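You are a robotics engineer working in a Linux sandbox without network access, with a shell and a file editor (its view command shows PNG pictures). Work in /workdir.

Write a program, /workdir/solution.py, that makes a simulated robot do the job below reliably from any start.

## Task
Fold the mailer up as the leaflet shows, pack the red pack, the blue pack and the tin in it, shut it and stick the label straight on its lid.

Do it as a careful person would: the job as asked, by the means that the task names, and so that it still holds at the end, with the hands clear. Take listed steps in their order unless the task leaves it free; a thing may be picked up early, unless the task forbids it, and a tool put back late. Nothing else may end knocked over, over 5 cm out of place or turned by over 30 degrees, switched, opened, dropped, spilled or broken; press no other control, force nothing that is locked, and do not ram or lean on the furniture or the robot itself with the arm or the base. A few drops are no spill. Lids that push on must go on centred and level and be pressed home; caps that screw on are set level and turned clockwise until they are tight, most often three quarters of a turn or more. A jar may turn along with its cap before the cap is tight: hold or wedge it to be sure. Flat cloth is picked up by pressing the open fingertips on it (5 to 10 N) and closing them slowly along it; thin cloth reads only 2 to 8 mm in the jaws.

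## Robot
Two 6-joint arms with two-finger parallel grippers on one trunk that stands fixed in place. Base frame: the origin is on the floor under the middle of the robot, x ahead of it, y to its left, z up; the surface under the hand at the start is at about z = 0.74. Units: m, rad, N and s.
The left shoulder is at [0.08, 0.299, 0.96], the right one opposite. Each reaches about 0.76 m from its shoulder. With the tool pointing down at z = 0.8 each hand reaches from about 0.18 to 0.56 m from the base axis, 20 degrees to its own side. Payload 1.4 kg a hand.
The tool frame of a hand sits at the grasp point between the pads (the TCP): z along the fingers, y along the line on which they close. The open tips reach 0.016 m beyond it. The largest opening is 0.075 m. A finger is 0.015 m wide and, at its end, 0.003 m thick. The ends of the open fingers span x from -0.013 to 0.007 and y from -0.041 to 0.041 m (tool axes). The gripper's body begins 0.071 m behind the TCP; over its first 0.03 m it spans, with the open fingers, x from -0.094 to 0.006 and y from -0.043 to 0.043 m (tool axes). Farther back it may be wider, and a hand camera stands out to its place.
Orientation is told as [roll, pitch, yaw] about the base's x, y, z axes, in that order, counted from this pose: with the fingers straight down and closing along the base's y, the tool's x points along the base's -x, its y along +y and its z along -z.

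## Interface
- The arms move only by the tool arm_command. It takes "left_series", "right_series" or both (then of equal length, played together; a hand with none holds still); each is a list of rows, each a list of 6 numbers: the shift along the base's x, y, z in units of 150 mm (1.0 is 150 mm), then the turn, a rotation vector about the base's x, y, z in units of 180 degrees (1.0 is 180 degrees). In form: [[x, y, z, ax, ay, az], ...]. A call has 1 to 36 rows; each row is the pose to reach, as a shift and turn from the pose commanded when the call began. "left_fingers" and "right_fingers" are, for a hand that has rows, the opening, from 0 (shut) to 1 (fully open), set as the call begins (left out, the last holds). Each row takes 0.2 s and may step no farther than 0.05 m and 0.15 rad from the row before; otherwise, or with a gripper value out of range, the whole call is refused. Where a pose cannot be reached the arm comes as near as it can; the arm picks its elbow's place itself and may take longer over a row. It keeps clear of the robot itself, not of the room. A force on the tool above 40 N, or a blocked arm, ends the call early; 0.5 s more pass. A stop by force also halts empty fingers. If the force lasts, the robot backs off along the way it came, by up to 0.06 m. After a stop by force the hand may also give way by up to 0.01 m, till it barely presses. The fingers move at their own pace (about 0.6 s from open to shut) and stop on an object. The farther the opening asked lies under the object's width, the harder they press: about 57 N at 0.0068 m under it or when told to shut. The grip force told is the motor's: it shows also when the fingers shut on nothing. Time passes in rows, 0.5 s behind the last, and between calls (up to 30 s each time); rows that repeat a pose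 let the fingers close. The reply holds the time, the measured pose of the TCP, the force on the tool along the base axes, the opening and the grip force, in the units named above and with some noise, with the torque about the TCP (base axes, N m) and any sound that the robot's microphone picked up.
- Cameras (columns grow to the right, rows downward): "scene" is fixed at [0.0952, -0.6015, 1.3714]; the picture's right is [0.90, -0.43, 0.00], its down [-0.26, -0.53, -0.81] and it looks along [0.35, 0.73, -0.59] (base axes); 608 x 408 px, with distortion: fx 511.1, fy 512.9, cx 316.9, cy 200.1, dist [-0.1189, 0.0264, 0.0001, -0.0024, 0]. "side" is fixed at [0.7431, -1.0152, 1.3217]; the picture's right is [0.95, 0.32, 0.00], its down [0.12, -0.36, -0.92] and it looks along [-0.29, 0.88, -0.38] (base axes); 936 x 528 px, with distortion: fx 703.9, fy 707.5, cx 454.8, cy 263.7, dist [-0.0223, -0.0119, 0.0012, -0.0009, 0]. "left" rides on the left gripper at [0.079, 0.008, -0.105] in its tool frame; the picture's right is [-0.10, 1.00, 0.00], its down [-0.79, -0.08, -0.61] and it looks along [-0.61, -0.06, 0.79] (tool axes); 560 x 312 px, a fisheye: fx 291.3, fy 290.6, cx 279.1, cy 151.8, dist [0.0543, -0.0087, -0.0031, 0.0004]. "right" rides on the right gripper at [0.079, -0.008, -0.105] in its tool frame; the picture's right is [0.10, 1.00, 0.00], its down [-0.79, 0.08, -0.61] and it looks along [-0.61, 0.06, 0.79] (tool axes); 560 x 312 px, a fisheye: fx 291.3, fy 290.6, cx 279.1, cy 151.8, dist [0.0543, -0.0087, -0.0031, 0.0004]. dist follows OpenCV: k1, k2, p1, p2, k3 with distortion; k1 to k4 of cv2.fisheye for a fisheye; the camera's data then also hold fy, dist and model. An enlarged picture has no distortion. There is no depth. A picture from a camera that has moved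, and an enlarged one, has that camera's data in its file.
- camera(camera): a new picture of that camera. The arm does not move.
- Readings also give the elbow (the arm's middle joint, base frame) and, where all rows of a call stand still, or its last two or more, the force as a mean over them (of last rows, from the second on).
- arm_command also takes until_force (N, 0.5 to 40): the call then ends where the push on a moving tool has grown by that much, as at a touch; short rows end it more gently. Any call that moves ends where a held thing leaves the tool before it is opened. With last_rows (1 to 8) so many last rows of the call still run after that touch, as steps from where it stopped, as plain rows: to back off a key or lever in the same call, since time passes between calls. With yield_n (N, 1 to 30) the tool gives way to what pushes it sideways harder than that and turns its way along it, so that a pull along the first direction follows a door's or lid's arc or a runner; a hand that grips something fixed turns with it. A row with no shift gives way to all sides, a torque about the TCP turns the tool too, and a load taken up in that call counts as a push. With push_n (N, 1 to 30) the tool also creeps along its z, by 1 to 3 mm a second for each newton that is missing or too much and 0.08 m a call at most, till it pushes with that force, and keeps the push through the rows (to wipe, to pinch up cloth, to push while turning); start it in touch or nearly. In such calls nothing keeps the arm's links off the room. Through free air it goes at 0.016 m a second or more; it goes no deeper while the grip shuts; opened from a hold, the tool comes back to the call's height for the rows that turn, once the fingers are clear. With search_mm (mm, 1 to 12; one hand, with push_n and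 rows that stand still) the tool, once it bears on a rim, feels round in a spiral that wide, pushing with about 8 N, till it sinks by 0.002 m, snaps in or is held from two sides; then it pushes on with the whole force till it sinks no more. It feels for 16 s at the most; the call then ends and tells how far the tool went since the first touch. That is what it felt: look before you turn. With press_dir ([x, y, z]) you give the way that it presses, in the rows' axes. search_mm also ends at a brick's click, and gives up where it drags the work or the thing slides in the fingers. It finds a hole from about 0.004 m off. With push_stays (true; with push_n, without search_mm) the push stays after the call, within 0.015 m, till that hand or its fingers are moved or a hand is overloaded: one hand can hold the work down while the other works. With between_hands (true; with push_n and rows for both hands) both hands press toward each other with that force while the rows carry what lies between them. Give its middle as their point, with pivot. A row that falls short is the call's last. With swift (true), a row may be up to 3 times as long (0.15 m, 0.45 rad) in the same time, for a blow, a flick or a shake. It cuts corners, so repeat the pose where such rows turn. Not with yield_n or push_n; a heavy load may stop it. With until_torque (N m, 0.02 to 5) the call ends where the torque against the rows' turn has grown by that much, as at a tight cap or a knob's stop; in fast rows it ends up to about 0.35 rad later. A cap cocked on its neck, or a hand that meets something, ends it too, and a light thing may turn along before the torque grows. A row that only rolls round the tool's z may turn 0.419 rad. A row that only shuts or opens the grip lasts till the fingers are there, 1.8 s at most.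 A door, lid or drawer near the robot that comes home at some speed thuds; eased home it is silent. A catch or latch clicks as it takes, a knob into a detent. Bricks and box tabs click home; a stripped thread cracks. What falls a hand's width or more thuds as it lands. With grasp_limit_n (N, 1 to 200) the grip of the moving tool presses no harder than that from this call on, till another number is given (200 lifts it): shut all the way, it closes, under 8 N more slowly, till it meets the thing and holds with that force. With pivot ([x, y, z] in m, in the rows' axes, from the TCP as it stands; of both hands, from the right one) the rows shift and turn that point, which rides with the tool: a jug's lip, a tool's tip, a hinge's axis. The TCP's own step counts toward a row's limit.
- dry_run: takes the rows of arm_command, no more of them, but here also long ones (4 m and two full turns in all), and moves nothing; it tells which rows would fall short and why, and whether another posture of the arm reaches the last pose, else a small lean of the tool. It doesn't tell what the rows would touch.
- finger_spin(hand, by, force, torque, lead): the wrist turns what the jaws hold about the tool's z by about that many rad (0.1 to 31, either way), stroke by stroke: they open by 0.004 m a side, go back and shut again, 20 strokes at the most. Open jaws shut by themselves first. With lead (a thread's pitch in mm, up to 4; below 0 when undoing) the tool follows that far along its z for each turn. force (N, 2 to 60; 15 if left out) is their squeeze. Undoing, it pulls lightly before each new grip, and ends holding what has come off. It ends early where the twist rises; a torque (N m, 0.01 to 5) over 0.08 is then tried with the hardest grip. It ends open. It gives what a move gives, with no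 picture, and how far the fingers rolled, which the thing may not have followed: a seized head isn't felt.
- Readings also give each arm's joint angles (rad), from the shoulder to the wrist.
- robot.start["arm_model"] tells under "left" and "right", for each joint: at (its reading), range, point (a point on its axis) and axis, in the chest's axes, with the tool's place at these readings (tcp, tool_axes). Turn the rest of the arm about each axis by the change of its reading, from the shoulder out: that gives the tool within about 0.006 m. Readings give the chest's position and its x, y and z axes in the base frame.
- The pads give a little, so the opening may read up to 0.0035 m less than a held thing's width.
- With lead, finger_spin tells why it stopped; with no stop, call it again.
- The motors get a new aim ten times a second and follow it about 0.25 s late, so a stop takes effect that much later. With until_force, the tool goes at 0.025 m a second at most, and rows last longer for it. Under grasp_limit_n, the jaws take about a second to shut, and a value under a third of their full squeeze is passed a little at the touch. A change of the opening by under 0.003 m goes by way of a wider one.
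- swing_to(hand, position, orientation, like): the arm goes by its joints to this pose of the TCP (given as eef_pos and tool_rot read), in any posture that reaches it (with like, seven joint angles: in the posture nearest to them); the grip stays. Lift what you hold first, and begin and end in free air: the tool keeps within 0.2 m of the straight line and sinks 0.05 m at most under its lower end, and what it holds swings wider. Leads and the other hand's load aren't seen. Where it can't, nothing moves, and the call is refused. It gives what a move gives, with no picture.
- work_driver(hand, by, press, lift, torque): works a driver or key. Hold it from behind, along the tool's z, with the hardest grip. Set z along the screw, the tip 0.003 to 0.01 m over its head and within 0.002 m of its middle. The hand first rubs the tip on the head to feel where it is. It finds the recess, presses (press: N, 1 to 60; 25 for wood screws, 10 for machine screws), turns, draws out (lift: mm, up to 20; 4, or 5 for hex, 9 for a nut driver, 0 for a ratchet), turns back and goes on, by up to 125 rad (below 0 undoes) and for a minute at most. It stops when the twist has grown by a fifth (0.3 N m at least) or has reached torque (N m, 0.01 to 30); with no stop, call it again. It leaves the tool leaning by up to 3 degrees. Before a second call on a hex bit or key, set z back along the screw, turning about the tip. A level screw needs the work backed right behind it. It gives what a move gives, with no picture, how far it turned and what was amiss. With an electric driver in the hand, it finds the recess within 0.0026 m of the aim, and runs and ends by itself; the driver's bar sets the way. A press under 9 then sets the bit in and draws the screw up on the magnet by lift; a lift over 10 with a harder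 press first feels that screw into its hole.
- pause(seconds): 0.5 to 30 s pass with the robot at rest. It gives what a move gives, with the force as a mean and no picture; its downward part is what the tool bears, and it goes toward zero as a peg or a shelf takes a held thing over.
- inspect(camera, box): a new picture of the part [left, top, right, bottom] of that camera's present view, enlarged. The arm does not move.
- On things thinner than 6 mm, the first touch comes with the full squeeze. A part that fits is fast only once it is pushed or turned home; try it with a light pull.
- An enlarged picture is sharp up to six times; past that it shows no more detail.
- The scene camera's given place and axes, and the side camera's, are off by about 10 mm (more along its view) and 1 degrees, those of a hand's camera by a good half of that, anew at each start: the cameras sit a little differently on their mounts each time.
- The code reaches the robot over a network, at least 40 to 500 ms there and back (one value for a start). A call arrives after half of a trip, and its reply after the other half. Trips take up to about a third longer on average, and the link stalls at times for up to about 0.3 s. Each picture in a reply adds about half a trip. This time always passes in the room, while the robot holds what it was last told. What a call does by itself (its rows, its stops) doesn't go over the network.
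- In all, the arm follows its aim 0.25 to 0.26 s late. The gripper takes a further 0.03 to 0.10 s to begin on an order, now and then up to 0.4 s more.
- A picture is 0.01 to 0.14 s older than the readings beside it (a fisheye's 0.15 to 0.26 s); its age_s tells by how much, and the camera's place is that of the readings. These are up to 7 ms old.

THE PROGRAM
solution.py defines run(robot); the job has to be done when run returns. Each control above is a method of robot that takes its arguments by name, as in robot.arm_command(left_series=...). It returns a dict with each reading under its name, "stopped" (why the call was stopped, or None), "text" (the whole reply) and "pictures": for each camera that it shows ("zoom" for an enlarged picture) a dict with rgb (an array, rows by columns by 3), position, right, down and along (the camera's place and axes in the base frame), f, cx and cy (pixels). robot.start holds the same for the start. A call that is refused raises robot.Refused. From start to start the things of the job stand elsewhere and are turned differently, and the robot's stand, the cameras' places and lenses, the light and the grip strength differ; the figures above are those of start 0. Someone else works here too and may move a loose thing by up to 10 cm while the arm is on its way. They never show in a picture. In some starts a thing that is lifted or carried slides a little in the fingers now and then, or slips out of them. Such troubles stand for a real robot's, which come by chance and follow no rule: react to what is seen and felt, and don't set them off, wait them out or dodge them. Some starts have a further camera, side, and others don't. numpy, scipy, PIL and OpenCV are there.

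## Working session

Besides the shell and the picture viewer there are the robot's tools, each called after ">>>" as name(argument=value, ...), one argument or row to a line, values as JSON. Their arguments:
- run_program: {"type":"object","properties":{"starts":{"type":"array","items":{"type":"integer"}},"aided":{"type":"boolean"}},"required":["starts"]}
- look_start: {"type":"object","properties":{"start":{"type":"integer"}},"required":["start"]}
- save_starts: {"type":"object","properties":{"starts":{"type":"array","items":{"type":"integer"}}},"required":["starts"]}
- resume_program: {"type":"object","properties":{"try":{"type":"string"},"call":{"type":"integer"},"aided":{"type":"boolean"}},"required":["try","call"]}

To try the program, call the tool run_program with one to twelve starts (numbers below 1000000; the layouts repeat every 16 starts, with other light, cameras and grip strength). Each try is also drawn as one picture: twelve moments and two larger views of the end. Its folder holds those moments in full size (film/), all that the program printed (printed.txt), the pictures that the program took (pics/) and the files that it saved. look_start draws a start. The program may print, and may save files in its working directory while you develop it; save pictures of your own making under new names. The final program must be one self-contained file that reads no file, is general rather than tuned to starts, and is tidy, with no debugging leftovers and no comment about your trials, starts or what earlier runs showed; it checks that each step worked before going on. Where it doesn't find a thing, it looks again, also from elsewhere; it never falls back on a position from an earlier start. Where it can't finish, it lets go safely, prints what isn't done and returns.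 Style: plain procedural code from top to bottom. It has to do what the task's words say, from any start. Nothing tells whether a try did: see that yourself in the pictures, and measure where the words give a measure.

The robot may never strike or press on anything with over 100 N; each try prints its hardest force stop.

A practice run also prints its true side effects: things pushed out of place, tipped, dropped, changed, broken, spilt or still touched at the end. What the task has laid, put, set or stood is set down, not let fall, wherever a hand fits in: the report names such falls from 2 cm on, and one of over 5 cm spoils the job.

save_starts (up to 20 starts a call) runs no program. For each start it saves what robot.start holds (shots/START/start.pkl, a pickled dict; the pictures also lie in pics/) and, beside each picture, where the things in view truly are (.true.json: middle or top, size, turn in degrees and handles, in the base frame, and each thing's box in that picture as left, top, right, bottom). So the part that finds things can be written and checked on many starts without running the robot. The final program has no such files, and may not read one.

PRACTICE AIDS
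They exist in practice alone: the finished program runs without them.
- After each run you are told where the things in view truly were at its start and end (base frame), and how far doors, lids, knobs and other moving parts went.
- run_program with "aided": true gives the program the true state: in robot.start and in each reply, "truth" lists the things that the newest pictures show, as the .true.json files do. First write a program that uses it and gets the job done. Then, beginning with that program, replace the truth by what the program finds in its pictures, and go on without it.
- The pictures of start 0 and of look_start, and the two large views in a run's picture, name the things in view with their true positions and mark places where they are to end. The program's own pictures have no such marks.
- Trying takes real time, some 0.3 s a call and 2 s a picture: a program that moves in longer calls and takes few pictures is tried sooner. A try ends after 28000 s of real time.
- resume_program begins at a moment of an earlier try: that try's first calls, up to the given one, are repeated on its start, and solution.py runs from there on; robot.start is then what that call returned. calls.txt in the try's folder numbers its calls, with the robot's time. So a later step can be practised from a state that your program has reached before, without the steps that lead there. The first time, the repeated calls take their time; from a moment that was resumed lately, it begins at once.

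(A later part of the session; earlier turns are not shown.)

```bash
cd /workdir && cat src/d_sight.py src/d_shapes.py
```

```text
# ---------------------------------------------------------------- fitting shapes to pictures
# A shape is a list of convex bodies, each given by its corners. A view is a square cut from a picture,
# as an ideal camera that looks straight at it would show it, with one cell to the millimetre.

def tint(name, rgb):
    """From 0 to 1, how much a balanced colour is that of the mailer or of a ware."""
    r, g, b = np.moveaxis(np.log(rgb + 8), -1, 0)
    margins = {'mailer': [r - b - 0.36, 1.5 * (g - b - 0.2), 0.45 - (r - g)], 'red pack': [r - g - 0.47],
               'blue pack': [b - r - 0.22], 'tin': [g - b - 0.58, 0.36 - (r - g)]}[name]
    return np.clip(np.min(margins, 0) / 0.12 + 0.5, 0, 1)


def corners_of(block):
    return app(block[0], block[1] * np.array(list(product((-1, 1), repeat=3))))


def silhouette(view, bodies):
    local = app(view['frame'], np.concatenate(bodies))
    cells = np.int32(16 * (local[:, 1::-1] * view['scale'] / np.maximum(local[:, 2:], 0.02) + view['size'] / 2))
    image = np.zeros((view['size'],) * 2, np.uint8)
    for corners in np.split(cells, np.cumsum([len(body) for body in bodies])[:-1]):
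        cv2.fillConvexPoly(image, cv2.convexHull(corners), 255, shift=4)
    return image


def make_view(picture, name, middle, radius):
    eye, size = picture['pose'][:3, 3], 16 * int(radius / 0.008)
    ahead, distance = unit(middle - eye), np.linalg.norm(middle - eye)
    right = unit(np.cross(picture['pose'][:3, 1], ahead))
    frame = pose(np.c_[right, np.cross(ahead, right), ahead], eye)
    rgb, seen = plan_view(picture, app(frame, level_grid([-size / 2] * 2, [size / 2] * 2, 1, 1000 * distance) / 1000))
    view = dict(frame=inv(frame), scale=1000 * distance, size=size, clear=np.uint8(255 * seen))
    for thing in set(S['things']) - {name, 'wall', 'leaflet'}:
        view['clear'] &= ~silhouette(view, [corners_of(S['things'][thing])])
    view['shown'] = np.uint8(255 * tint(name, rgb))
    for ware in S['packed'] if name == 'mailer' else [name]:
        patches = cv2.morphologyEx(np.uint8(tint(ware, rgb) * view['clear'] > 127), cv2.MORPH_CLOSE, np.ones((9, 9)))
        for patch in cv2.findContours(patches, cv2.RETR_EXTERNAL, cv2.CHAIN_APPROX_SIMPLE)[0]:
            cv2.fillConvexPoly(view['shown'], cv2.convexHull(patch), 255)
    view['shown'] &= view['clear']
    view['rgb'] = rgb  #DEV
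    return view


def blurred(images, cell):
    small = [np.float32(cv2.resize(image, None, fx=1 / cell, fy=1 / cell, interpolation=cv2.INTER_AREA)) for image in images]
    return np.concatenate([cv2.GaussianBlur(image, (3, 3), 0).ravel() for image in small]) * np.sqrt(cell / 8) / 255


def fit_shape(views, shape_of, guess, start, spreads, levers):
    """The numbers for which a shape covers just what the views show, and the share of the area on which they agree.

    The numbers are x, y, heading and any creases' angles; a lever tells how many mm one unit of each moves the outline."""
    def drawn(x, cell):
        bodies = shape_of(x)
        return blurred([silhouette(view, bodies) & view['clear'] for view in views], cell)

    def cost(x):
        return ((drawn(x, 8) - shown[8]) ** 2).sum() + 2 * np.log1p(((x - guess) / spreads) ** 2).sum()
    shown = {cell: blurred([view['shown'] for view in views], cell) for cell in (16, 8, 4, 2)}
    x, axes = np.array(start, float), np.eye(len(guess))
    for cell, rounds, count in ((16, 4, 3), (8, 2, 3), (8, 2, len(x)), (4, 2, len(x)), (2, 2, len(x))):
        for k in range(3, count if cell == 8 else 3):
            x = min([x] + [x + (angle - x[k]) * axes[k] for angle in range(0, 121, 20)], key=cost)
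        for _ in range(rounds):
            steps = 0.5 * cell / np.array(levers[:count])
            slopes = np.array([(drawn(x + h * axis, cell) - drawn(x - h * axis, cell)) / (2 * h) for h, axis in zip(steps, axes)])
            off = (guess - x)[:count]
            pull = 2 / (np.square(spreads[:count]) + off ** 2)
            change = np.linalg.solve(slopes @ slopes.T + np.diag(pull), slopes @ (shown[cell] - drawn(x, cell)) + pull * off)
            x[:count] += np.clip(change, -4 * steps, 4 * steps)
    common = np.minimum(drawn(x, 4), shown[4]).sum()
    return x, common / (drawn(x, 4).sum() + 0.3 * (shown[4].sum() - common) + 1)


# ---------------------------------------------------------------- seeing where things are

SLABS = {name: np.array([(u, v, w) for u, v in panel[3] for w in (-1.2, 1.2)]) / 1000 for name, panel in PANELS.items()}


def fit_mailer(pictures):
    """Find the mailer's place, and the angles of all creases that have been worked on."""
    names = [name for name in PANELS if name in S['angles'] and name not in S['locked']]
    guess = np.r_[spot_of(S['box']), [S['angles'][name] for name in names]]

    def shape(x):
        frames = panel_frames(lying(*x[:3]), {**S['angles'], **dict(zip(names, x[3:]))})
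        return [app(frames[name], slab) for name, slab in SLABS.items()]

    def fit_from(start, rounds):
        corners = np.concatenate(shape(start))
        middle = (corners.min(0) + corners.max(0)) / 2
        views = [make_view(p, 'mailer', middle, np.linalg.norm(corners - middle, axis=1).max() + 0.02) for p in pictures]
        x, share = fit_shape(views, shape, guess, start, [0.02, 0.02, 8] + [12] * len(names),
                             [1000, 1000, 2.5] + [2.5 if name in ('back', 'lid') else 0.7 for name in names])
        show_fit(views, shape(x), share)  #DEV
        far = np.linalg.norm((x - start)[:3] / [0.02, 0.02, 6]) > 1
        return fit_from(np.r_[x[:3], guess[3:]], rounds - 1) if far and rounds else (x, share)
    best = (guess, 0)
    for offset in ((0, 0, 0), (0, 0, 30), (0, 0, -30), (0.07, 0, 0), (-0.07, 0, 0), (0, 0.07, 0), (0, -0.07, 0)):
        best = max(best, fit_from(guess + np.pad(offset, (0, len(names))), 3), key=lambda entry: entry[1])
        if best[1] > 0.8:
            break
    if best[1] < 0.5:
        raise Trouble('the mailer was not found')
    S['box'] = lying(*best[0][:3])
    S['angles'].update(zip(names, best[0][3:]))
    S['share'] = best[1]  #DEV


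def spot_ware(name, pictures, least=0.55):
    """A ware's rough pose, from the patch of its colour, if at least this share of it is seen."""
    cell, size = 0.004, SIZES[name]
    grid = level_grid((S['edge'] - 0.02, -0.35), (0.85, 0.55), cell, TABLE + 0.017)
    patches = cv2.morphologyEx(np.uint8(mosaic(pictures, grid, lambda rgb: tint(name, rgb)) > 0.3), cv2.MORPH_CLOSE, np.ones((3, 3)))
    hulls = [cv2.convexHull(c) for c in cv2.findContours(patches, cv2.RETR_EXTERNAL, cv2.CHAIN_APPROX_SIMPLE)[0]]
    if max(map(cv2.contourArea, hulls), default=0) * cell ** 2 < 0.7 * least * size[0] * size[1]:
        return None
    corners = cv2.boxPoints(cv2.minAreaRect(max(hulls, key=cv2.contourArea)))[:, ::-1] * cell + grid[0, 0, :2]
    dx, dy = max(np.diff(corners[:3], axis=0), key=np.linalg.norm)
    return pose(rz(wrap(np.degrees(np.arctan2(dy, dx)), 180) * (name != 'tin')), [*corners.mean(0), TABLE + size[2] / 2])


def fit_ware(name, picture, place):
    half = np.array(SIZES[name]) / 2
    top = [(0.021 * np.cos(a), 0.021 * np.sin(a), half[2]) for a in np.linspace(0, 2 * np.pi, 17)]

    def shape(x):
        T = pose(rz(x[2]), [x[0], x[1], place[2, 3]])
        return [app(T, top) if name == 'tin' else corners_of((T, half))]
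    views = [make_view(picture, name, place[:3, 3], 0.09)]
    x, share = fit_shape(views, shape, spot_of(place), spot_of(place), [0.01, 0.01, 10], [1000, 1000, 0.7])
    show_fit(views, shape(x), share)  #DEV
    return pose(rz(x[2] * (name != 'tin')), [x[0], x[1], place[2, 3]]) if share > 0.5 else place


def oblong(x0, x1, half_width):
    return [(x0, -half_width), (x1, -half_width), (x1, half_width), (x0, half_width)]


def spot_label(pictures):
    """The rough pose of the white label on the dark feeder, if it is seen there."""
    def weights(paint):
        label = paint(oblong(-42, 42, 28))
        feeder = paint(oblong(-10, 96, 55)) * (1 - label)
        return (label / label.sum() - feeder / feeder.sum()) / 2
    grid = level_grid((0.1, -0.55), (0.85, 0), 0.004, FEEDER)
    image = mosaic(pictures, grid, lambda rgb: np.interp(rgb[..., 2], [105, 125, 150, 200], [-1, 0, 0, 1]) * (brownness(rgb) < 0.3))
    place, score = best_match(image, grid, range(-90, 90, 4), 0.12, weights)
    S['score'] = score  #DEV
    return place if score > 0.62 else None


def fit_label(pictures, place, reach=0.02):
    """The label's pose near a rough one, from its bright border, and that border's contrast."""
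    def weights(paint):
        inner, edge, outer = (paint(oblong(-43.5 - d, 43.5 + d, 29.5 + d)) for d in (-3, 0, 3))
        return (edge - inner) / (edge - inner).sum() - (outer - edge) / (outer - edge).sum()
    grid = level_grid(place[:2, 3] - 0.06 - reach, place[:2, 3] + 0.06 + reach, 0.001, place[2, 3])
    image = mosaic(pictures, grid, lambda rgb: rgb[..., 2] - 150)
    return best_match(image, grid, heading(place) + np.arange(-14, 15), 0.06, weights)


def set_label(place):
    S['label'] = place
    S['things']['feeder'] = place @ shift([0.03, 0, (TABLE - FEEDER) / 2]), np.array([0.072, 0.06, 0.039])


def set_ware(name, place):
    S['things'][name] = place, np.array(SIZES[name]) / 2


def spot_wares(pictures):
    for name in set(WARES) - S['packed']:
        place = spot_ware(name, pictures)
        if place is not None:
            set_ware(name, place)


def set_wall(y):
    S['wall'] = y
    S['things']['wall'] = shift([0.5, y + 0.5, 1]), np.array([1, 0.5, 1])


def find_wall(picture):
    """The wall on the left stands just beyond the dark gap at the table's end."""
    grid = level_grid((0.3, 0.38), (0.8, 0.62), 0.003, TABLE)
    rgb, seen = plan_view(picture, grid)
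    drops = np.ma.array(np.log((rgb[:, :-3, 1] + 8) / (rgb[:, 3:, 1] + 8)), mask=~(seen[:, :-3] & seen[:, 3:]))
    drop = np.ma.median(drops, 0).filled(0) * (drops.count(0) > 20)
    print('   wall', grid[0, drop.argmax(), 1] + 0.016, drop.max())  #DEV
    if drop.max() > 0.08:
        set_wall(grid[0, drop.argmax(), 1] + 0.016)


def map_table(pictures):
    """Find the table's near edge and the foot of the leaflet, whose brown drawings stand behind the blank."""
    grid = level_grid((0.15, -0.35), (1.0, 0.4), 0.005, TABLE)
    x, y = grid[..., 0], grid[..., 1]
    free = np.min([panel_gaps((grid, 0), name, S['box']) for name in PANELS], 0) > 0.02
    for name in set(S['things']) - {'wall', 'leaflet'}:
        free &= np.linalg.norm(grid - S['things'][name][0][:3, 3], axis=-1) > (0.14 if name == 'feeder' else 0.06)
    yellow = mosaic(pictures, grid, lambda rgb: np.log((rgb[..., 1] + 8) / (rgb[..., 2] + 8)) * (rgb[..., 1] > 110)) * free
    usual = np.median(yellow[(yellow != 0) & (np.abs(x - S['box'][0, 3] - 0.1) < 0.1)])
    wood = np.clip((yellow - usual) / 0.02 + 1.5, -1, 1) * (yellow != 0) * (x < 0.45) * (y < 0.3)
    S['edge'] = max(0.18, x[np.cumsum(wood.sum(1)).argmin() + 1, 0])
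    drawings = (mosaic(pictures, grid, lambda rgb: tint('mailer', rgb)) > 0.4) & free & (x > S['edge'] + 0.35) & (y > -0.15)
    foot = np.percentile(x[drawings], 5) - 0.02 if drawings.sum() > 60 else S['edge'] + 0.42
    S['things']['leaflet'] = shift([foot + 0.2, 0.1, 0.8]), np.array([0.2, 0.25, 0.15])


def search(hand, name, finder):
    """Look for a thing from several places, past the open and the shut fingers."""
    s = side_of(hand)
    for x, y, yaw in ((0.44, 0.27, 0), (0.3, 0.2, 65), (0.46, 0.2, 30), (0.36, 0.22, -70)):
        go(hand, pose(rz(s * yaw) @ DOWN, [x, s * y, TABLE + 0.2]))
        for opening in (0, 0.075):
            fingers({hand: opening})
            place = finder([look(hand), look('scene')])
            if place is not None:
                return place
    raise Trouble(f'the {name} was not found')


def stand_by(hand, goal=None, margin=0.1):
    """Take a hand to where it sees the mailer, but is out of the way of the other hand and of the scene camera."""
    s, middle = side_of(hand), app(S['box'] if goal is None else goal, [0.03, 0, 0])
    x = np.clip(middle[0] - 0.03 - 0.05 * s, 0.31, 0.45)
    y = s * np.clip(0.17 + max(s * S['box'][1, 3], -1 if goal is None else s * goal[1, 3] + margin), 0.08, 0.3)
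    y = min(y, S['wall'] - 0.165)
    T = pose(rz(np.degrees(np.arctan2(middle[1] - y, middle[0] - x))) @ ry(-10) @ DOWN, [x, y, TABLE + 0.2])
    if np.linalg.norm(between(aimed(hand), T) / ([0.035] * 3 + [0.25] * 3)) > 1:
        go(hand, T)


def observe(hands=HANDS):
    """See where the mailer and the loose wares are now, with the scene camera and those of the free hands."""
    hands = [hand for hand in hands if hand != S['holder']]
    for hand in hands:
        stand_by(hand)
    fingers({hand: 0.075 for hand in hands})
    pictures = [look(camera) for camera in hands + ['scene']]
    keep('observe', pictures)  #DEV
    spot_wares(pictures)
    fit_mailer(pictures)
    judge()  #DEV
    return pictures
# ---------------------------------------------------------------- clearances
# The arms are strings of balls (x, y, z, radius); things are blocks (pose, half sizes).

def beads(a, b, radius, count, end_radius=None):
    return np.linspace([*a, radius], [*b, radius if end_radius is None else end_radius], count) / 1000


FINGER = np.concatenate([beads((4.5, 1.3, 14.7), (2.5, 3.5, -12), 1.3, 6, 3.5), beads((1.5, 4.5, -19), (-5, 11, -52), 4.5, 4, 11),
                         beads((-4, 1.3, 14.7), (-48, 4, -38), 1.3, 10, 4), beads((-58, 6, -46), (-86, 9, -58), 6, 3, 9),
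                         beads((-8, 3, -4), (-35, 12, -55), 3, 5, 12)])
PALM = np.concatenate([beads((x, -27, -77), (x, 27, -77), 16, 3) for x in (-12, -45, -78)]
                      + [beads((-44, 0, -100), (-44, 0, -170), 31, 4), beads((0, 0, -122), (60, 0, -122), 9, 4),
                         beads((84, 0, -118), (84, 0, -118), 22, 1)])
PEDESTAL = (shift([0.05, 0, 0.685]), np.array([0.1, 0.45, 0.2]))
MAST = (shift([0, 0, 1.2]), np.array([0.04, 0.04, 0.35]))


def arm_balls(hand, q, opening, truly=True):
    """Balls that cover the fingers, the hand and the arm at joint readings (..., 6), truly or as the robot reckons."""
    arm = S[hand]
    T, axes, p = chain(arm, q + arm['offset'] + arm['sag'] * gravity_load(arm, q) if truly else q)
    finger = FINGER + [0, opening / 2, 0, 0]
    local = np.concatenate([finger, finger * [1, -1, 1, 1], PALM * [1, 1 + 11 * opening, 1, 1], arm['load']])
    middles = [local[:, :3] @ np.swapaxes(T[..., :3, :3], -1, -2) + T[..., None, :3, 3]]
    forearm = p[..., 3, :] - p[..., 2, :]
    knee = p[..., 2, :] + 0.057 * forearm + 0.231 * np.cross(forearm, axes[..., 2, :])
    radii = [local[:, 3]]
    for a, b, sizes in ((p[..., 4, :], p[..., 4, :] + 0.034 * side_of(hand) * axes[..., 4, :], [40, 39]),
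                        (p[..., 3, :], knee, [54, 52, 48, 44] + [40] * 4), (p[..., 2, :], p[..., 1, :], [40] * 7)):
        middles.append(np.linspace(a, b, len(sizes), axis=-2))
        radii.append(np.array(sizes) / 1000)
    return app(arm['base'] if truly else np.eye(4), np.concatenate(middles, -2)), np.concatenate(radii)


def block_gap(balls, block):
    beyond = np.abs(app(inv(block[0]), balls[0])) - block[1]
    return (np.linalg.norm(np.maximum(beyond, 0), axis=-1) + np.minimum(beyond.max(-1), 0) - balls[1]).min(-1)


def pedestal_gap(hand, q, opening):
    """How much nearer to its pedestal the robot would let the hand come."""
    middles, radii = arm_balls(hand, q, opening, False)
    return block_gap((middles[..., 2 * len(FINGER):-12, :], radii[2 * len(FINGER):-12]), PEDESTAL) - 0.016


def ball_gap(a, b):
    square = (a[0] ** 2).sum(-1)[..., None] + (b[0] ** 2).sum(-1)[..., None, :] - 2 * a[0] @ np.swapaxes(b[0], -1, -2)
    return (np.sqrt(np.maximum(square, 0)) - a[1][:, None] - b[1]).min((-1, -2))


def panel_gaps(balls, name, frame):
    """Each ball's distance from a panel."""
    local, outline = app(inv(frame), balls[0]), cv2.convexHull(np.float32(PANELS[name][3]))[:, 0] / 1000
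    normals = unit((np.roll(outline, -1, 0) - outline)[:, ::-1] * [1, -1])
    beside, above = (local[..., :2] @ normals.T - (outline * normals).sum(1)).max(-1), np.abs(local[..., 2]) - HALF
    return np.hypot(np.maximum(beside, 0), np.maximum(above, 0)) - balls[1]


def clearances(hand, q, opening, angles):
    """The arm's distances from the mailer, the table, other things and the robot itself, at joint readings (..., 6)."""
    balls, partner = arm_balls(hand, q, opening), S[other(hand)]
    frames = panel_frames(S['box'], angles)
    near = (balls[0][..., :-10, :], balls[1][:-10])
    told = partner['aim'] + joint_load(partner, partner['aim'], partner['push']) / STIFFNESS
    card = np.min([panel_gaps(near, name, frames[name]) for name in PANELS], 0)
    ends = np.flatnonzero(np.tile(FINGER[:, 2] > -0.015, 2))
    return dict(mailer=card.min(-1), body=np.delete(card, ends, -1).min(-1),
                table=(near[0][..., 2] - near[1]).min(-1) - TABLE,
                things=np.min([block_gap(near, block) for block in [MAST, *S['things'].values()]], 0),
                pedestal=np.minimum(pedestal_gap(hand, q, opening), block_gap(near, PEDESTAL) - 0.005),
                partner=np.min([ball_gap(balls, arm_balls(other(hand), posture, partner['opening']))
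                                for posture in (partner['aim'], told, *partner.get('plan', []))], 0) - 0.015)
```

```bash
cd /workdir && cat off && ls dev && cat src/f_fold.py
```

```text
#!/bin/bash
./all16 tmp/f2.py "$@" | grep -v "label contrast\|on lid" | tr '\n' ';' | sed 's/LAYOUT/\nL/g; s/plan //g; s/ hold//g; s/right/R/g; s/left/L/g'
__pycache__
base.py
both.py
card.py
load.py
opt.py
# ---------------------------------------------------------------- the front and back walls

def letter(side):
    return side[0].upper()


def ear_prys(side, wall):
    ear, u = f'{wall} ear {letter(side)}', 78 if wall == 'back' else -78
    return [pry_path(at(side, u, 143.8, -1.5, yaw, back, 7), ear, way(side, 0, -1, 0), 8, [{ear: a} for a in (4, 20, 38)])
            for yaw, back in ((0, -10), (0, -22), (0, 3), (180, 10), (180, 22), (180, -3))]


def lift_ear(hand, wall, work):
    """Pin the floor, and bend an ear up far enough for a finger to get under it."""
    step(wall + ' pry')  #DEV
    ear, path = f'{wall} ear {letter(hand)}', roomiest(hand, ear_prys(hand, wall))
    spots = [at(hand, u, v, 1.5)[:3, 3] for u, v in ((-20, -75), (20, -75), (-20, -30))]
    hold(other(hand), spots, path[::3] + work, way(hand, 0, 4, 0))
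    if not lifted(hand, wall):
        S['angles'][ear] = 0
        pry(hand, path)
        S['angles'][ear] = 16
        tell('  pried')  #DEV
    brace(other(hand), 0, 0)


def ear_grip(side, wall, wall_angle, ear_angle=45, slant=77, camera=1):
    ear, end = f'{wall} ear {letter(side)}', 1 if wall == 'back' else -1
    return gripping(side, ear, {wall: wall_angle, ear: ear_angle}, (end * 85, 119), 90 - end * (90 - slant), camera)


def wall_grip(side, wall, angle, bend=0):
    ear, end = f'{wall} ear {letter(side)}', 1 if wall == 'back' else -1
    angles = {wall: angle, ear: bend + np.interp(angle, [110, 150, 168], [0, -14, -26])}
    return raised(gripping(side, ear, angles, (end * 89, 123), 90 - end * 27, end), np.interp(angle, [100, 130], [0.012, 0]))


def beside_ear(hand, T):
    return shift(way(hand, 0, 0.037, 0.001)) @ T


def scoop(hand, T):
    """Slip the lower finger under a slightly raised ear, and pinch it."""
    go(hand, beside_ear(hand, T), 0.028)
    settle([hand])
    move({hand: [T]}, speed=0.04)
    pinch(hand)


def release(hand, opening=0.03, distance=0.035):
    """Open the jaws and draw them back, as far as the arm can."""
    fingers({hand: opening})
    poses = [drawn_back(aimed(hand), d) for d in np.linspace(distance, 0, 6)]
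    move({hand: [poses[(solve(hand, poses, S[hand]['aim'])[1] > -0.08).argmax()]]})


def carry(hand, poses, goal, force=0, **options):
    """Go through poses in the mailer's frame, while the hand's grip slides the mailer to a spot."""
    route = lying(*slide_route(spot_of(S['box']), goal, len(poses)).T)
    move({hand: [(T, -force * UP) for T in route @ inv(S['box']) @ poses]}, **options)
    S['box'] = route[-1]


def lifted(side, wall):
    return max(S['angles'].get(wall, 0), S['angles'].get(f'{wall} ear {letter(side)}', 0)) > 14


def first_work(hand, wall):
    grip = ear_grip(hand, wall, 0)
    return {hand: [grip, beside_ear(hand, grip)] + ([] if lifted(hand, wall) else ear_prys(hand, wall)[0][::3])}


def drag_path(hand, route):
    """A finger's way on the blank along a route, as far out on the hand's own side as there is room."""
    frames, s = panel_frames(np.eye(4), S['angles']), side_of(hand)
    spots = [app(frames[name], np.array([u, side_of(side) * v, 1.5]) / 1000) for side in HANDS
             for name, u, v in (('floor', -20, 50), ('front', -80, 60), ('back', 85, 70), ('lid', 170, 70), ('lid', 215, 40),
                                ('outer ' + letter(side), 0, 125), ('inner ' + letter(side), 0, 182))]
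    tracks = [(route @ [*spot, 1])[:, :3] for spot in spots if spot[2] < 0.004]
    tracks.sort(key=lambda track: (track[:, 0].min() < S['edge'] + 0.02) - (s * (track - route[:, :3, 3])[:, 1]).min())
    poses = roomiest(hand, ([touching(pose(R, p), -UP) for p in track] for track in tracks[:5] for R in stances(hand)[::-1]))
    return list(zip(poses, 2.5 * unit(np.gradient(np.array(poses)[:, :3, 3], axis=0)) - 6 * UP))


def drag(goal):
    """Slide the blank to a spot under a finger of each hand; they aim a little beyond it, since it trails."""
    here, paths = spot_of(S['box']), {}
    goal = goal + (goal - here) * 0.008 / max(np.linalg.norm((goal - here) * [1, 1, 0.0032]), 0.008)
    route = lying(*np.r_[[here], slide_route(here, goal, 6)].T)
    for hand in HANDS:
        paths[hand] = drag_path(hand, route)
        go(hand, raised(paths[hand][0][0], 0.01), 0)
    move({hand: [raised(path[0][0], -0.001), (path[0][0], -6 * UP)] for hand, path in paths.items()}, speed=0.025)
    move({hand: path[:-1] for hand, path in paths.items()}, speed=0.06)
    S['box'] = route[-1]
    steer({hand: path[-1:] for hand, path in paths.items()}, 3)
    move({hand: [(where(hand), -3 * UP), raised(where(hand), 0.03)] for hand in HANDS})


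def bring_round(wall):
    """Slide and turn the blank until it lies where there is room for all the work on a wall."""
    step('round')  #DEV
    here, best = spot_of(S['box']), (-np.inf, None, None, None)
    spots = spot_grid(here)
    for hand in HANDS:
        rooms, sweeps = zip(*(stage_room((angles, {}, {h: ride.get(h, [])[::2] + work.get(h, []) for h in {*ride, *work}}), spots, origin)
                              for (angles, ride, work), origin in zip(wall_stages(hand, wall), (here, spots, spots))))
        merit = sum(map(worth, rooms)) / 3 + worth(rooms[0]) - bother(spots, here, sum(sweeps, []))
        merit[0] += 0.008
        index = merit.argmax()
        best = max(best, (merit[index], hand, spots[index], [(m[index], r) for m, r in sum(sweeps, [])]), key=lambda entry: entry[0])
    _, hand, goal, sweeps = best
    print('   round', hand, round(best[0] * 1000), here * [100, 100, 1], goal * [100, 100, 1])  #DEV
    least = 0.002
    for _ in range(8):
        here = spot_of(S['box'])
        if np.linalg.norm((goal - here) / [0.03, 0.03, 8]) < 1:
            if has_room(first_work(hand, wall), least) or (goal == here).all():
                return
            least -= 0.004
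        make_way(sweeps)
        step('round')  #DEV
        drag(slide_route(here, goal, 1 + int(abs(goal[2] - here[2]) / 76))[0])
        observe()


def wall_stages(hand, wall):
    second, angles = other(hand), [{**S['angles'], wall: a} for a in (0, 35, 120, 88)]
    rides = [[raised(ear_grip(hand, wall, a), z) for a, z in ((25, 0), (45, 0), (62, 0.012))],
             [wall_grip(second, wall, a) for a in (82, 101, 120)], [wall_grip(second, wall, a) for a in (112, 102, 92)]]
    taking, pressing = wall_grip(second, wall, 62), {hand: [back_press(hand)]} if wall == 'back' else {}
    after = first_work('left', 'front') if wall == 'back' else {'left': [front_grip('left')]}
    return [(angles[0], {}, first_work(hand, wall)),
            (angles[1], {hand: rides[0]}, {hand: [drawn_back(rides[0][-1], 0.035)], second: [taking, drawn_back(taking, 0.035)]}),
            (angles[2], {second: rides[1]}, {second: [wall_grip(second, wall, a) for a in (135, 152)], **pressing}),
            (angles[3], {second: rides[2]}, {**after, second: [drawn_back(rides[2][-1], 0.035), *after.get(second, [])]})]


def back_press(hand):
    return at(hand, -25, 45, 46, -25, 0, 28)


def take(hand, T, opening=0.045, distance=0.035):
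    go(hand, drawn_back(T, distance), opening)
    move({hand: [T]}, speed=0.06)
    pinch(hand)


def start_wall(hand, wall, place):
    """Turn a wall two thirds of the way up by one of its ears, and keep hold of it."""
    ear, angle = f'{wall} ear {letter(hand)}', S['angles'].get(wall, 0)
    grip = ear_grip(hand, wall, 0) if angle < 14 else ear_grip(hand, wall, angle, min(S['angles'].get(ear, 0) + 13, 45))
    lift_ear(hand, wall, [grip])
    step(wall + ' first')  #DEV
    scoop(hand, grip)
    let_go(other(hand), 0.05)
    stand_by(other(hand))
    S['angles'][wall] = 30
    carry(hand, wall_stages(hand, wall)[1][1][hand], place, 1.5)
    S['angles'].update({wall: 62, ear: 45})
    tell('  turned ' + tip(hand), [wall])  #DEV


def raise_wall(wall):
    """A wall is too short a lever for its stiff crease, so it is turned by its ears, first one and then the other.

    It is then pressed nearly flat on the floor, from where it springs back to upright."""
    begun = int(S['angles'].get(wall, 0) > 48)
    if S['angles'].get(wall, 0) > 72:
        return
    if not begun and (wall == 'back' or not has_room(first_work('left', wall), 0.002)):
        bring_round(wall)
    step(wall + ' plan')  #DEV
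    hand, places = best_plan({h: wall_stages(h, wall)[begun:] for h in HANDS})
    second = other(hand)
    if not begun:
        start_wall(hand, wall, places[1])
    step(wall + ' second')  #DEV
    take(second, wall_grip(second, wall, S['angles'][wall], S['angles'].setdefault(f'{wall} ear {letter(second)}', 0)))
    if not begun:
        release(hand)
    stand_by(hand, lying(*places[-2]))
    step(wall + ' over')  #DEV
    carry(second, wall_stages(hand, wall)[2][1][second], places[-2], 2)
    finish_wall(hand, wall, places[-1])
    observe()
    if S['angles'][wall] < 72:
        raise Trouble(f'the {wall} wall sprang back')


def finish_wall(hand, wall, place):
    second = other(hand)
    move({second: [(wall_grip(second, wall, a), -3 * UP) for a in (135, 152)]}, wait=20 * (wall == 'front'))
    tell('  over ' + tip(second), [wall])  #DEV
    S['angles'].update({wall: 140, f'{wall} ear {letter(hand)}': 0})
    if wall == 'back':
        go(hand, raised(back_press(hand), 0.05), 0)
        move({hand: [raised(back_press(hand), 0.015), (back_press(hand), -5 * UP)]}, speed=0.06, wait=25)
        look('scene');tell('  pressed ' + tip(hand) + tip(second))  #DEV
        let_go(hand, 0.05)
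        stand_by(hand, lying(*place))
    move({second: [wall_grip(second, wall, a) for a in (135, 120)]})
    S['angles'][wall] = 84
    step(wall + ' carry')  #DEV
    carry(second, wall_stages(hand, wall)[3][1][second], place)
    release(second)
    stand_by(second)
```

```bash
cd /workdir && cat src/i_shut.py src/j_label.py
```

```text
# ---------------------------------------------------------------- shutting the lid

def wing_path(hand, start=0):
    """One finger of the open hand folds a wing over, so that the other comes to lie behind the lid."""
    wing, marks = 'wing ' + letter(hand), [start - 18, start + 25, 115, 138]
    path = [against(hand, wing, {wing: a, 'back': np.interp(a, marks, [min(S['angles']['back'], 91), 92.5, 92, 91]),
                                 'lid': np.interp(a, marks, [0, 7, 2, -2])}, (166, 123),
                    (np.interp(a, [0, 100], [70, 90]), np.interp(a, [0, 138], [-5, 0]), 42),
                    np.interp(a, marks, [0, 3.8 if start < 20 else 1.5, 2.2, 2.5]))
            for a in np.linspace(marks[0], marks[-1], 8)]
    path = [(T @ shift([0, -0.03 * side_of(hand), 0]), force) for T, force in path]
    return [shift(way(hand, 0, 0.03, 0)) @ path[0][0]] + path


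def squeeze_wing(hand):
    """Fold a wing and squeeze it flat on the lid, from where it springs back to square."""
    step('wing')  #DEV
    wing = 'wing ' + letter(hand)
    path = wing_path(hand, min(S['angles'].setdefault(wing, 0), 75))
    go(hand, path[0], 0.058)
    move({hand: path[1:]}, speed=0.07, spin=0.8)
    S[hand]['opening'] = 0.0115
    move({hand: [at(hand, 52, 59, 108, 90, 0, 42)]}, speed=0.02, wait=16)
    tell('  wing %.1f ' % (S['reply'][hand + '_width'] * 1000) + tip(hand), ['back', 'lid', wing])  #DEV
    S[hand]['opening'] = 0.075
    move({hand: [aimed(hand), at(hand, 32, 62, 108, 90, 0, 42), at(hand, 32, 115, 125, 90, 0, 42)]})
    S['angles'][wing] = 92


def fold_wing(hand):
    step('wing hold')  #DEV
    wing = 'wing ' + letter(hand)
    work = {'left': [front_grip('left')]} if hand == 'left' else lid_work()
    work[hand] += wing_path(hand)[::2] + [at(hand, 32, 62, 108, 90, 0, 42)]
    bring(other(hand), work)
    press_down(other(hand), 12)
    observe()
    for least in (88, 85, 80):
        if S['angles'].get(wing, 0) < least:
            squeeze_wing(hand)
            observe()
    if S['angles'][wing] < 75:
        raise Trouble(f'the {hand} wing sprang back')


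def tuck_grip(angle, lid=4, back=91):
    return gripping('right', 'tuck', {'tuck': angle, 'lid': lid, 'back': back}, (252, 48), 62, -1)


def astride(lid, tuck, opening, force=0, drag=0):
    """The left hand's jaws astride the corner between the lid and the tuck flap, with the front finger on the flap.

    Its force aims at the foot of the back wall, so that it bends only the flap; the drag turns the lid."""
    angles = {'back': 91, 'lid': lid, 'tuck': tuck}
    flap, R = panel_frames(S['box'], angles)['tuck'], S['box'][:3, :3] @ ry(16 - lid)
    T = touching(pose(R @ rx(-28) @ rz(-90) @ DOWN, app(flap, [0.258, -0.008, -HALF])), flap[:3, 2])
    toward = unit(app(S['box'], [0.0565, -0.008, 0]) - T[:3, 3])
    return shift((opening / 2 + 0.001) * R[:, 0]) @ T, force * toward - drag * R[:, 0]


def on_lid(lid, back, force=0):
    """The rear finger of the open left hand on the lid."""
    T, force = against('left', 'lid', {'back': 91, 'lid': lid}, (202, -8), (-90, back, 28), force)
    return T @ shift([0, -S['left']['opening'] / 2 * np.sign(T[:3, 1] @ S['box'][:3, 0]), 0]), force


def on_side_wall():
    return touching(at('right', 5, 93, 59.5, -20, -12, 38), -UP)


def lid_work():
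    grip = roomiest('right', label_grips(), peel_path)
    return {'left': [drawn_back(astride(1, 75, 0.052)[0], 0.022), astride(72, 124, 0.032)],
            'right': [drawn_back(tuck_grip(0), 0.035), tuck_grip(78), drawn_back(tuck_grip(78), 0.05), on_side_wall(),
                      *laying_path(grip)[::3]]}


def land_on_tuck(lid, force):
    tuck = S['angles']['tuck']
    go('left', drawn_back(astride(lid, tuck, 0.052)[0], 0.022), 0.052)
    settle(['left'])
    move({'left': [astride(lid, tuck, 0.052), astride(lid, tuck + 3, 0.052, force)]}, speed=0.04)
    tell('  landed ' + tip('left'), ['back', 'lid', 'tuck'])  #DEV


def pin_side():
    T = on_side_wall()
    go('right', raised(T, 0.008), 0)
    settle(['right'])
    move({'right': [raised(T, -0.001), (T, -15 * UP)]}, speed=0.03)
    tell('  pin ' + tip('right') + tip('left'), ['back', 'lid', 'tuck'])  #DEV


def tuck_in(lid, force):
    """Bend the tuck flap sharply, lead it down inside the front wall, and press the lid home."""
    steer({'left': [astride(lid, tuck, 0.052, force) for tuck in (92, 107, 120)]}, 3)
    S['left']['opening'] = 0.032
    steer({'left': [astride(lid + 3, 124, 0.032, 1.5, 1.5)]
           + [astride(a, 124, 0.032, 2, 3.3) for a in (20, 35, 50, 62, 72) if a > lid + 8]})
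    S['left']['opening'] = 0.036
    move({'left': [on_lid(73, -5, 1.5)]}, speed=0.05)
    tell('  off ' + tip('left'), ['back', 'lid', 'tuck'])  #DEV
    S['left']['opening'] = 0.046
    move({'left': [on_lid(90, -5, 3), on_lid(90, -5, 6)]}, speed=0.04, wait=15)
    tell('  pressed ' + tip('left'))  #DEV
    S['shut'] = lag('left')[2] < 0.008
    S['angles'].update(dict(back=90, lid=90, tuck=90) if S['shut'] else dict(lid=55, tuck=75))
    let_go('right', 0.04)
    let_go('left', 0.07)


def lid_angle():
    return min(S['angles']['back'] + S['angles'].get('lid', 0) - 91, 90 if S['shut'] else 72)


def shut_lid():
    """The right hand creases the tuck flap and hands it over to the left, then pins the mailer while that shuts it."""
    step('crease')  #DEV
    if lid_angle() < 20:
        tuck = S['angles'].get('tuck', 0)
        if not S['holder']:
            bring('left', lid_work())
            press_down('left', 12)
        take('right', tuck_grip(tuck, S['angles'].get('lid', 0), S['angles']['back']))
        S['angles'].update(back=90, lid=6, tuck=75)
        move({'right': [tuck_grip(max(tuck, 40)), (tuck_grip(80), -UP)]}, spin=0.8)
        leave_front()
        observe(['left'])
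        mark('creased')  #DEV
        step('tuck')  #DEV
        land_on_tuck(max(lid_angle(), 1), 3.2)
        release('right', 0.016, 0.05)
        pin_side()
        tuck_in(4, 4)
    elif lid_angle() < 82:
        step('retuck')  #DEV
        pin_side()
        land_on_tuck(lid_angle(), 0.5)
        tuck_in(min(lid_angle(), 45), 2.5)
    observe()
    if lid_angle() < 82:
        raise Trouble('the lid is not shut')
# ---------------------------------------------------------------- the label
# Its frame: origin in its middle, x from the end that overhangs the feeder toward the other.

def label_grips():
    """Jaws on the label's free end, which they bend upward, with the wrist to the right of it by a slant."""
    for bend, slant, camera in ((45, 30, -1), (45, 15, -1), (52, 45, -1), (45, 0, -1), (60, 60, -1), (45, -15, 1), (45, -30, 1)):
        R = ry(bend) @ rz(180 + slant)
        wrist, beside = R[:, 0], camera * R[:, 1]
        yield pose(np.c_[beside, np.cross(beside, wrist), -wrist], [-0.026, -0.0002 * slant, 0.007])


def label_place():
    return S['box'] @ shift([0.002, -0.015, 0.0595])


def peel_path(grip):
    """The lower finger goes down just beyond the label's end and lifts it, before the jaws shut and peel it off."""
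    steps = (0.024 * abs(grip[0, 1]) - 0.027, -0.003), (0.002, 0.001), (0.003, 0.02), (0.012, 0.045), (0.018, 0.088)
    return [S['label'] @ shift([x, 0, z]) @ grip for x, z in steps]


def laying_path(grip):
    """The label's far end touches the lid first, and the rest is swung down about it."""
    return [label_place() @ shift([0.069 - 0.074 * np.cos(a), 0, 0.074 * np.sin(a) - 0.007]) @ grip
            for a in np.radians([55, 40, 25, 12])]


def locate_label():
    """See just where the label lies on its feeder, from close above it."""
    views = [[pose(rz(yaw) @ ry(lean) @ DOWN, S['label'][:3, 3] + rz(yaw)[:, 0] * ahead + 0.075 * UP)]
             for lean, ahead in ((0, 0), (-12, -0.035), (-25, -0.09)) for yaw in (0, 45, 90)]
    go('right', roomiest('right', views, opening=0.075)[0], 0.075)
    keep_still()
    pictures = [look('right')]
    keep('label', pictures)  #DEV
    place, contrast = fit_label(pictures, S['label'])
    print('   label contrast', contrast)  #DEV
    if contrast < 45:
        set_label(search('right', 'label', spot_label))
        raise Trouble('the label is not where it was')
    set_label(place)
    judge_thing('label')  #DEV


def take_label():
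    step('label')  #DEV
    park('left')
    locate_label()
    grip = roomiest('right', label_grips(), lambda grip: peel_path(grip) + laying_path(grip))
    path = peel_path(grip)
    go('right', path[0], 0.04)
    settle(['right'])
    move({'right': path[1:2]}, speed=0.03)
    settle(['right'], rounds=1)
    fingers({'right': 0})
    move({'right': path[2:]}, speed=0.03)
    go('right', raised(laying_path(grip)[0], 0.035))
    rgb, seen = plan_view(look('scene'), app(S['label'], level_grid((-0.005, -0.02), (0.035, 0.02), 0.002, 0)))
    print('   feeder', seen.mean(), (rgb[..., 2] > 125).mean(), np.median(rgb[..., 2]))  #DEV
    if (seen & (rgb[..., 2] > 125)).mean() > 0.5:
        raise Trouble('the label stayed on the feeder')
    S['label grip'] = grip


def lay_label():
    step('stick')  #DEV
    path = laying_path(S['label grip'])
    go('right', raised(path[0], 0.015), 0)
    settle(['right'])
    move({'right': path}, speed=0.04)
    leans = product((-90, -60, -30, -120), (0, 12, 24), (40, 50))
    T = roomiest('left', ([touching(at('left', 30, -5, 59.5, *lean), -UP)] for lean in leans))[0]
    go('left', raised(T, 0.015), 0)
    move({'left': [(T, -4 * UP)]}, speed=0.04)
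    fingers({'right': 0.012})
    move({'right': [shift(way('left', -0.035, 0, 0.01)) @ aimed('right')]}, speed=0.03)
    stand_by('right')
    let_go('left')


def label_on_lid():
    place, contrast = fit_label(observe(), label_place(), 0.03)
    print('   on lid', spot_of(inv(label_place()) @ place) * [1000, 1000, 1], contrast)  #DEV
    S['stuck'] = inv(S['box']) @ place
    return contrast > 35


def stick_label():
    """A label that has left the feeder and is not on the lid clings to a finger, and is laid once more."""
    if 'label grip' not in S:
        take_label()
    elif label_on_lid():
        return
    else:
        park('left')
    lay_label()
    if not label_on_lid():
        raise Trouble('the label is not seen on the lid')


def press_label():
    """Press the label down along both of its long sides, and see that it lies straight."""
    step('press')  #DEV
    place = S['box'] @ S['stuck']
    spots = [touching(place @ pose(ry(-12) @ DOWN, [x, 0, 0]), -UP) for x in np.linspace(0.036, -0.038, 6)]
    park('right')
    go('left', raised(spots[0], 0.01), 0.036)
    move({'left': [step for T in spots for step in (raised(T, 0.007), T, (T, -2.5 * UP), (T, -5 * UP), (T, -5 * UP), raised(T, 0.007))]},
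         speed=0.05)
    let_go('left', 0.04)
    stand_by('left')
    if abs(heading(inv(label_place()) @ place)) > 8:
        print('The label is askew.')
```

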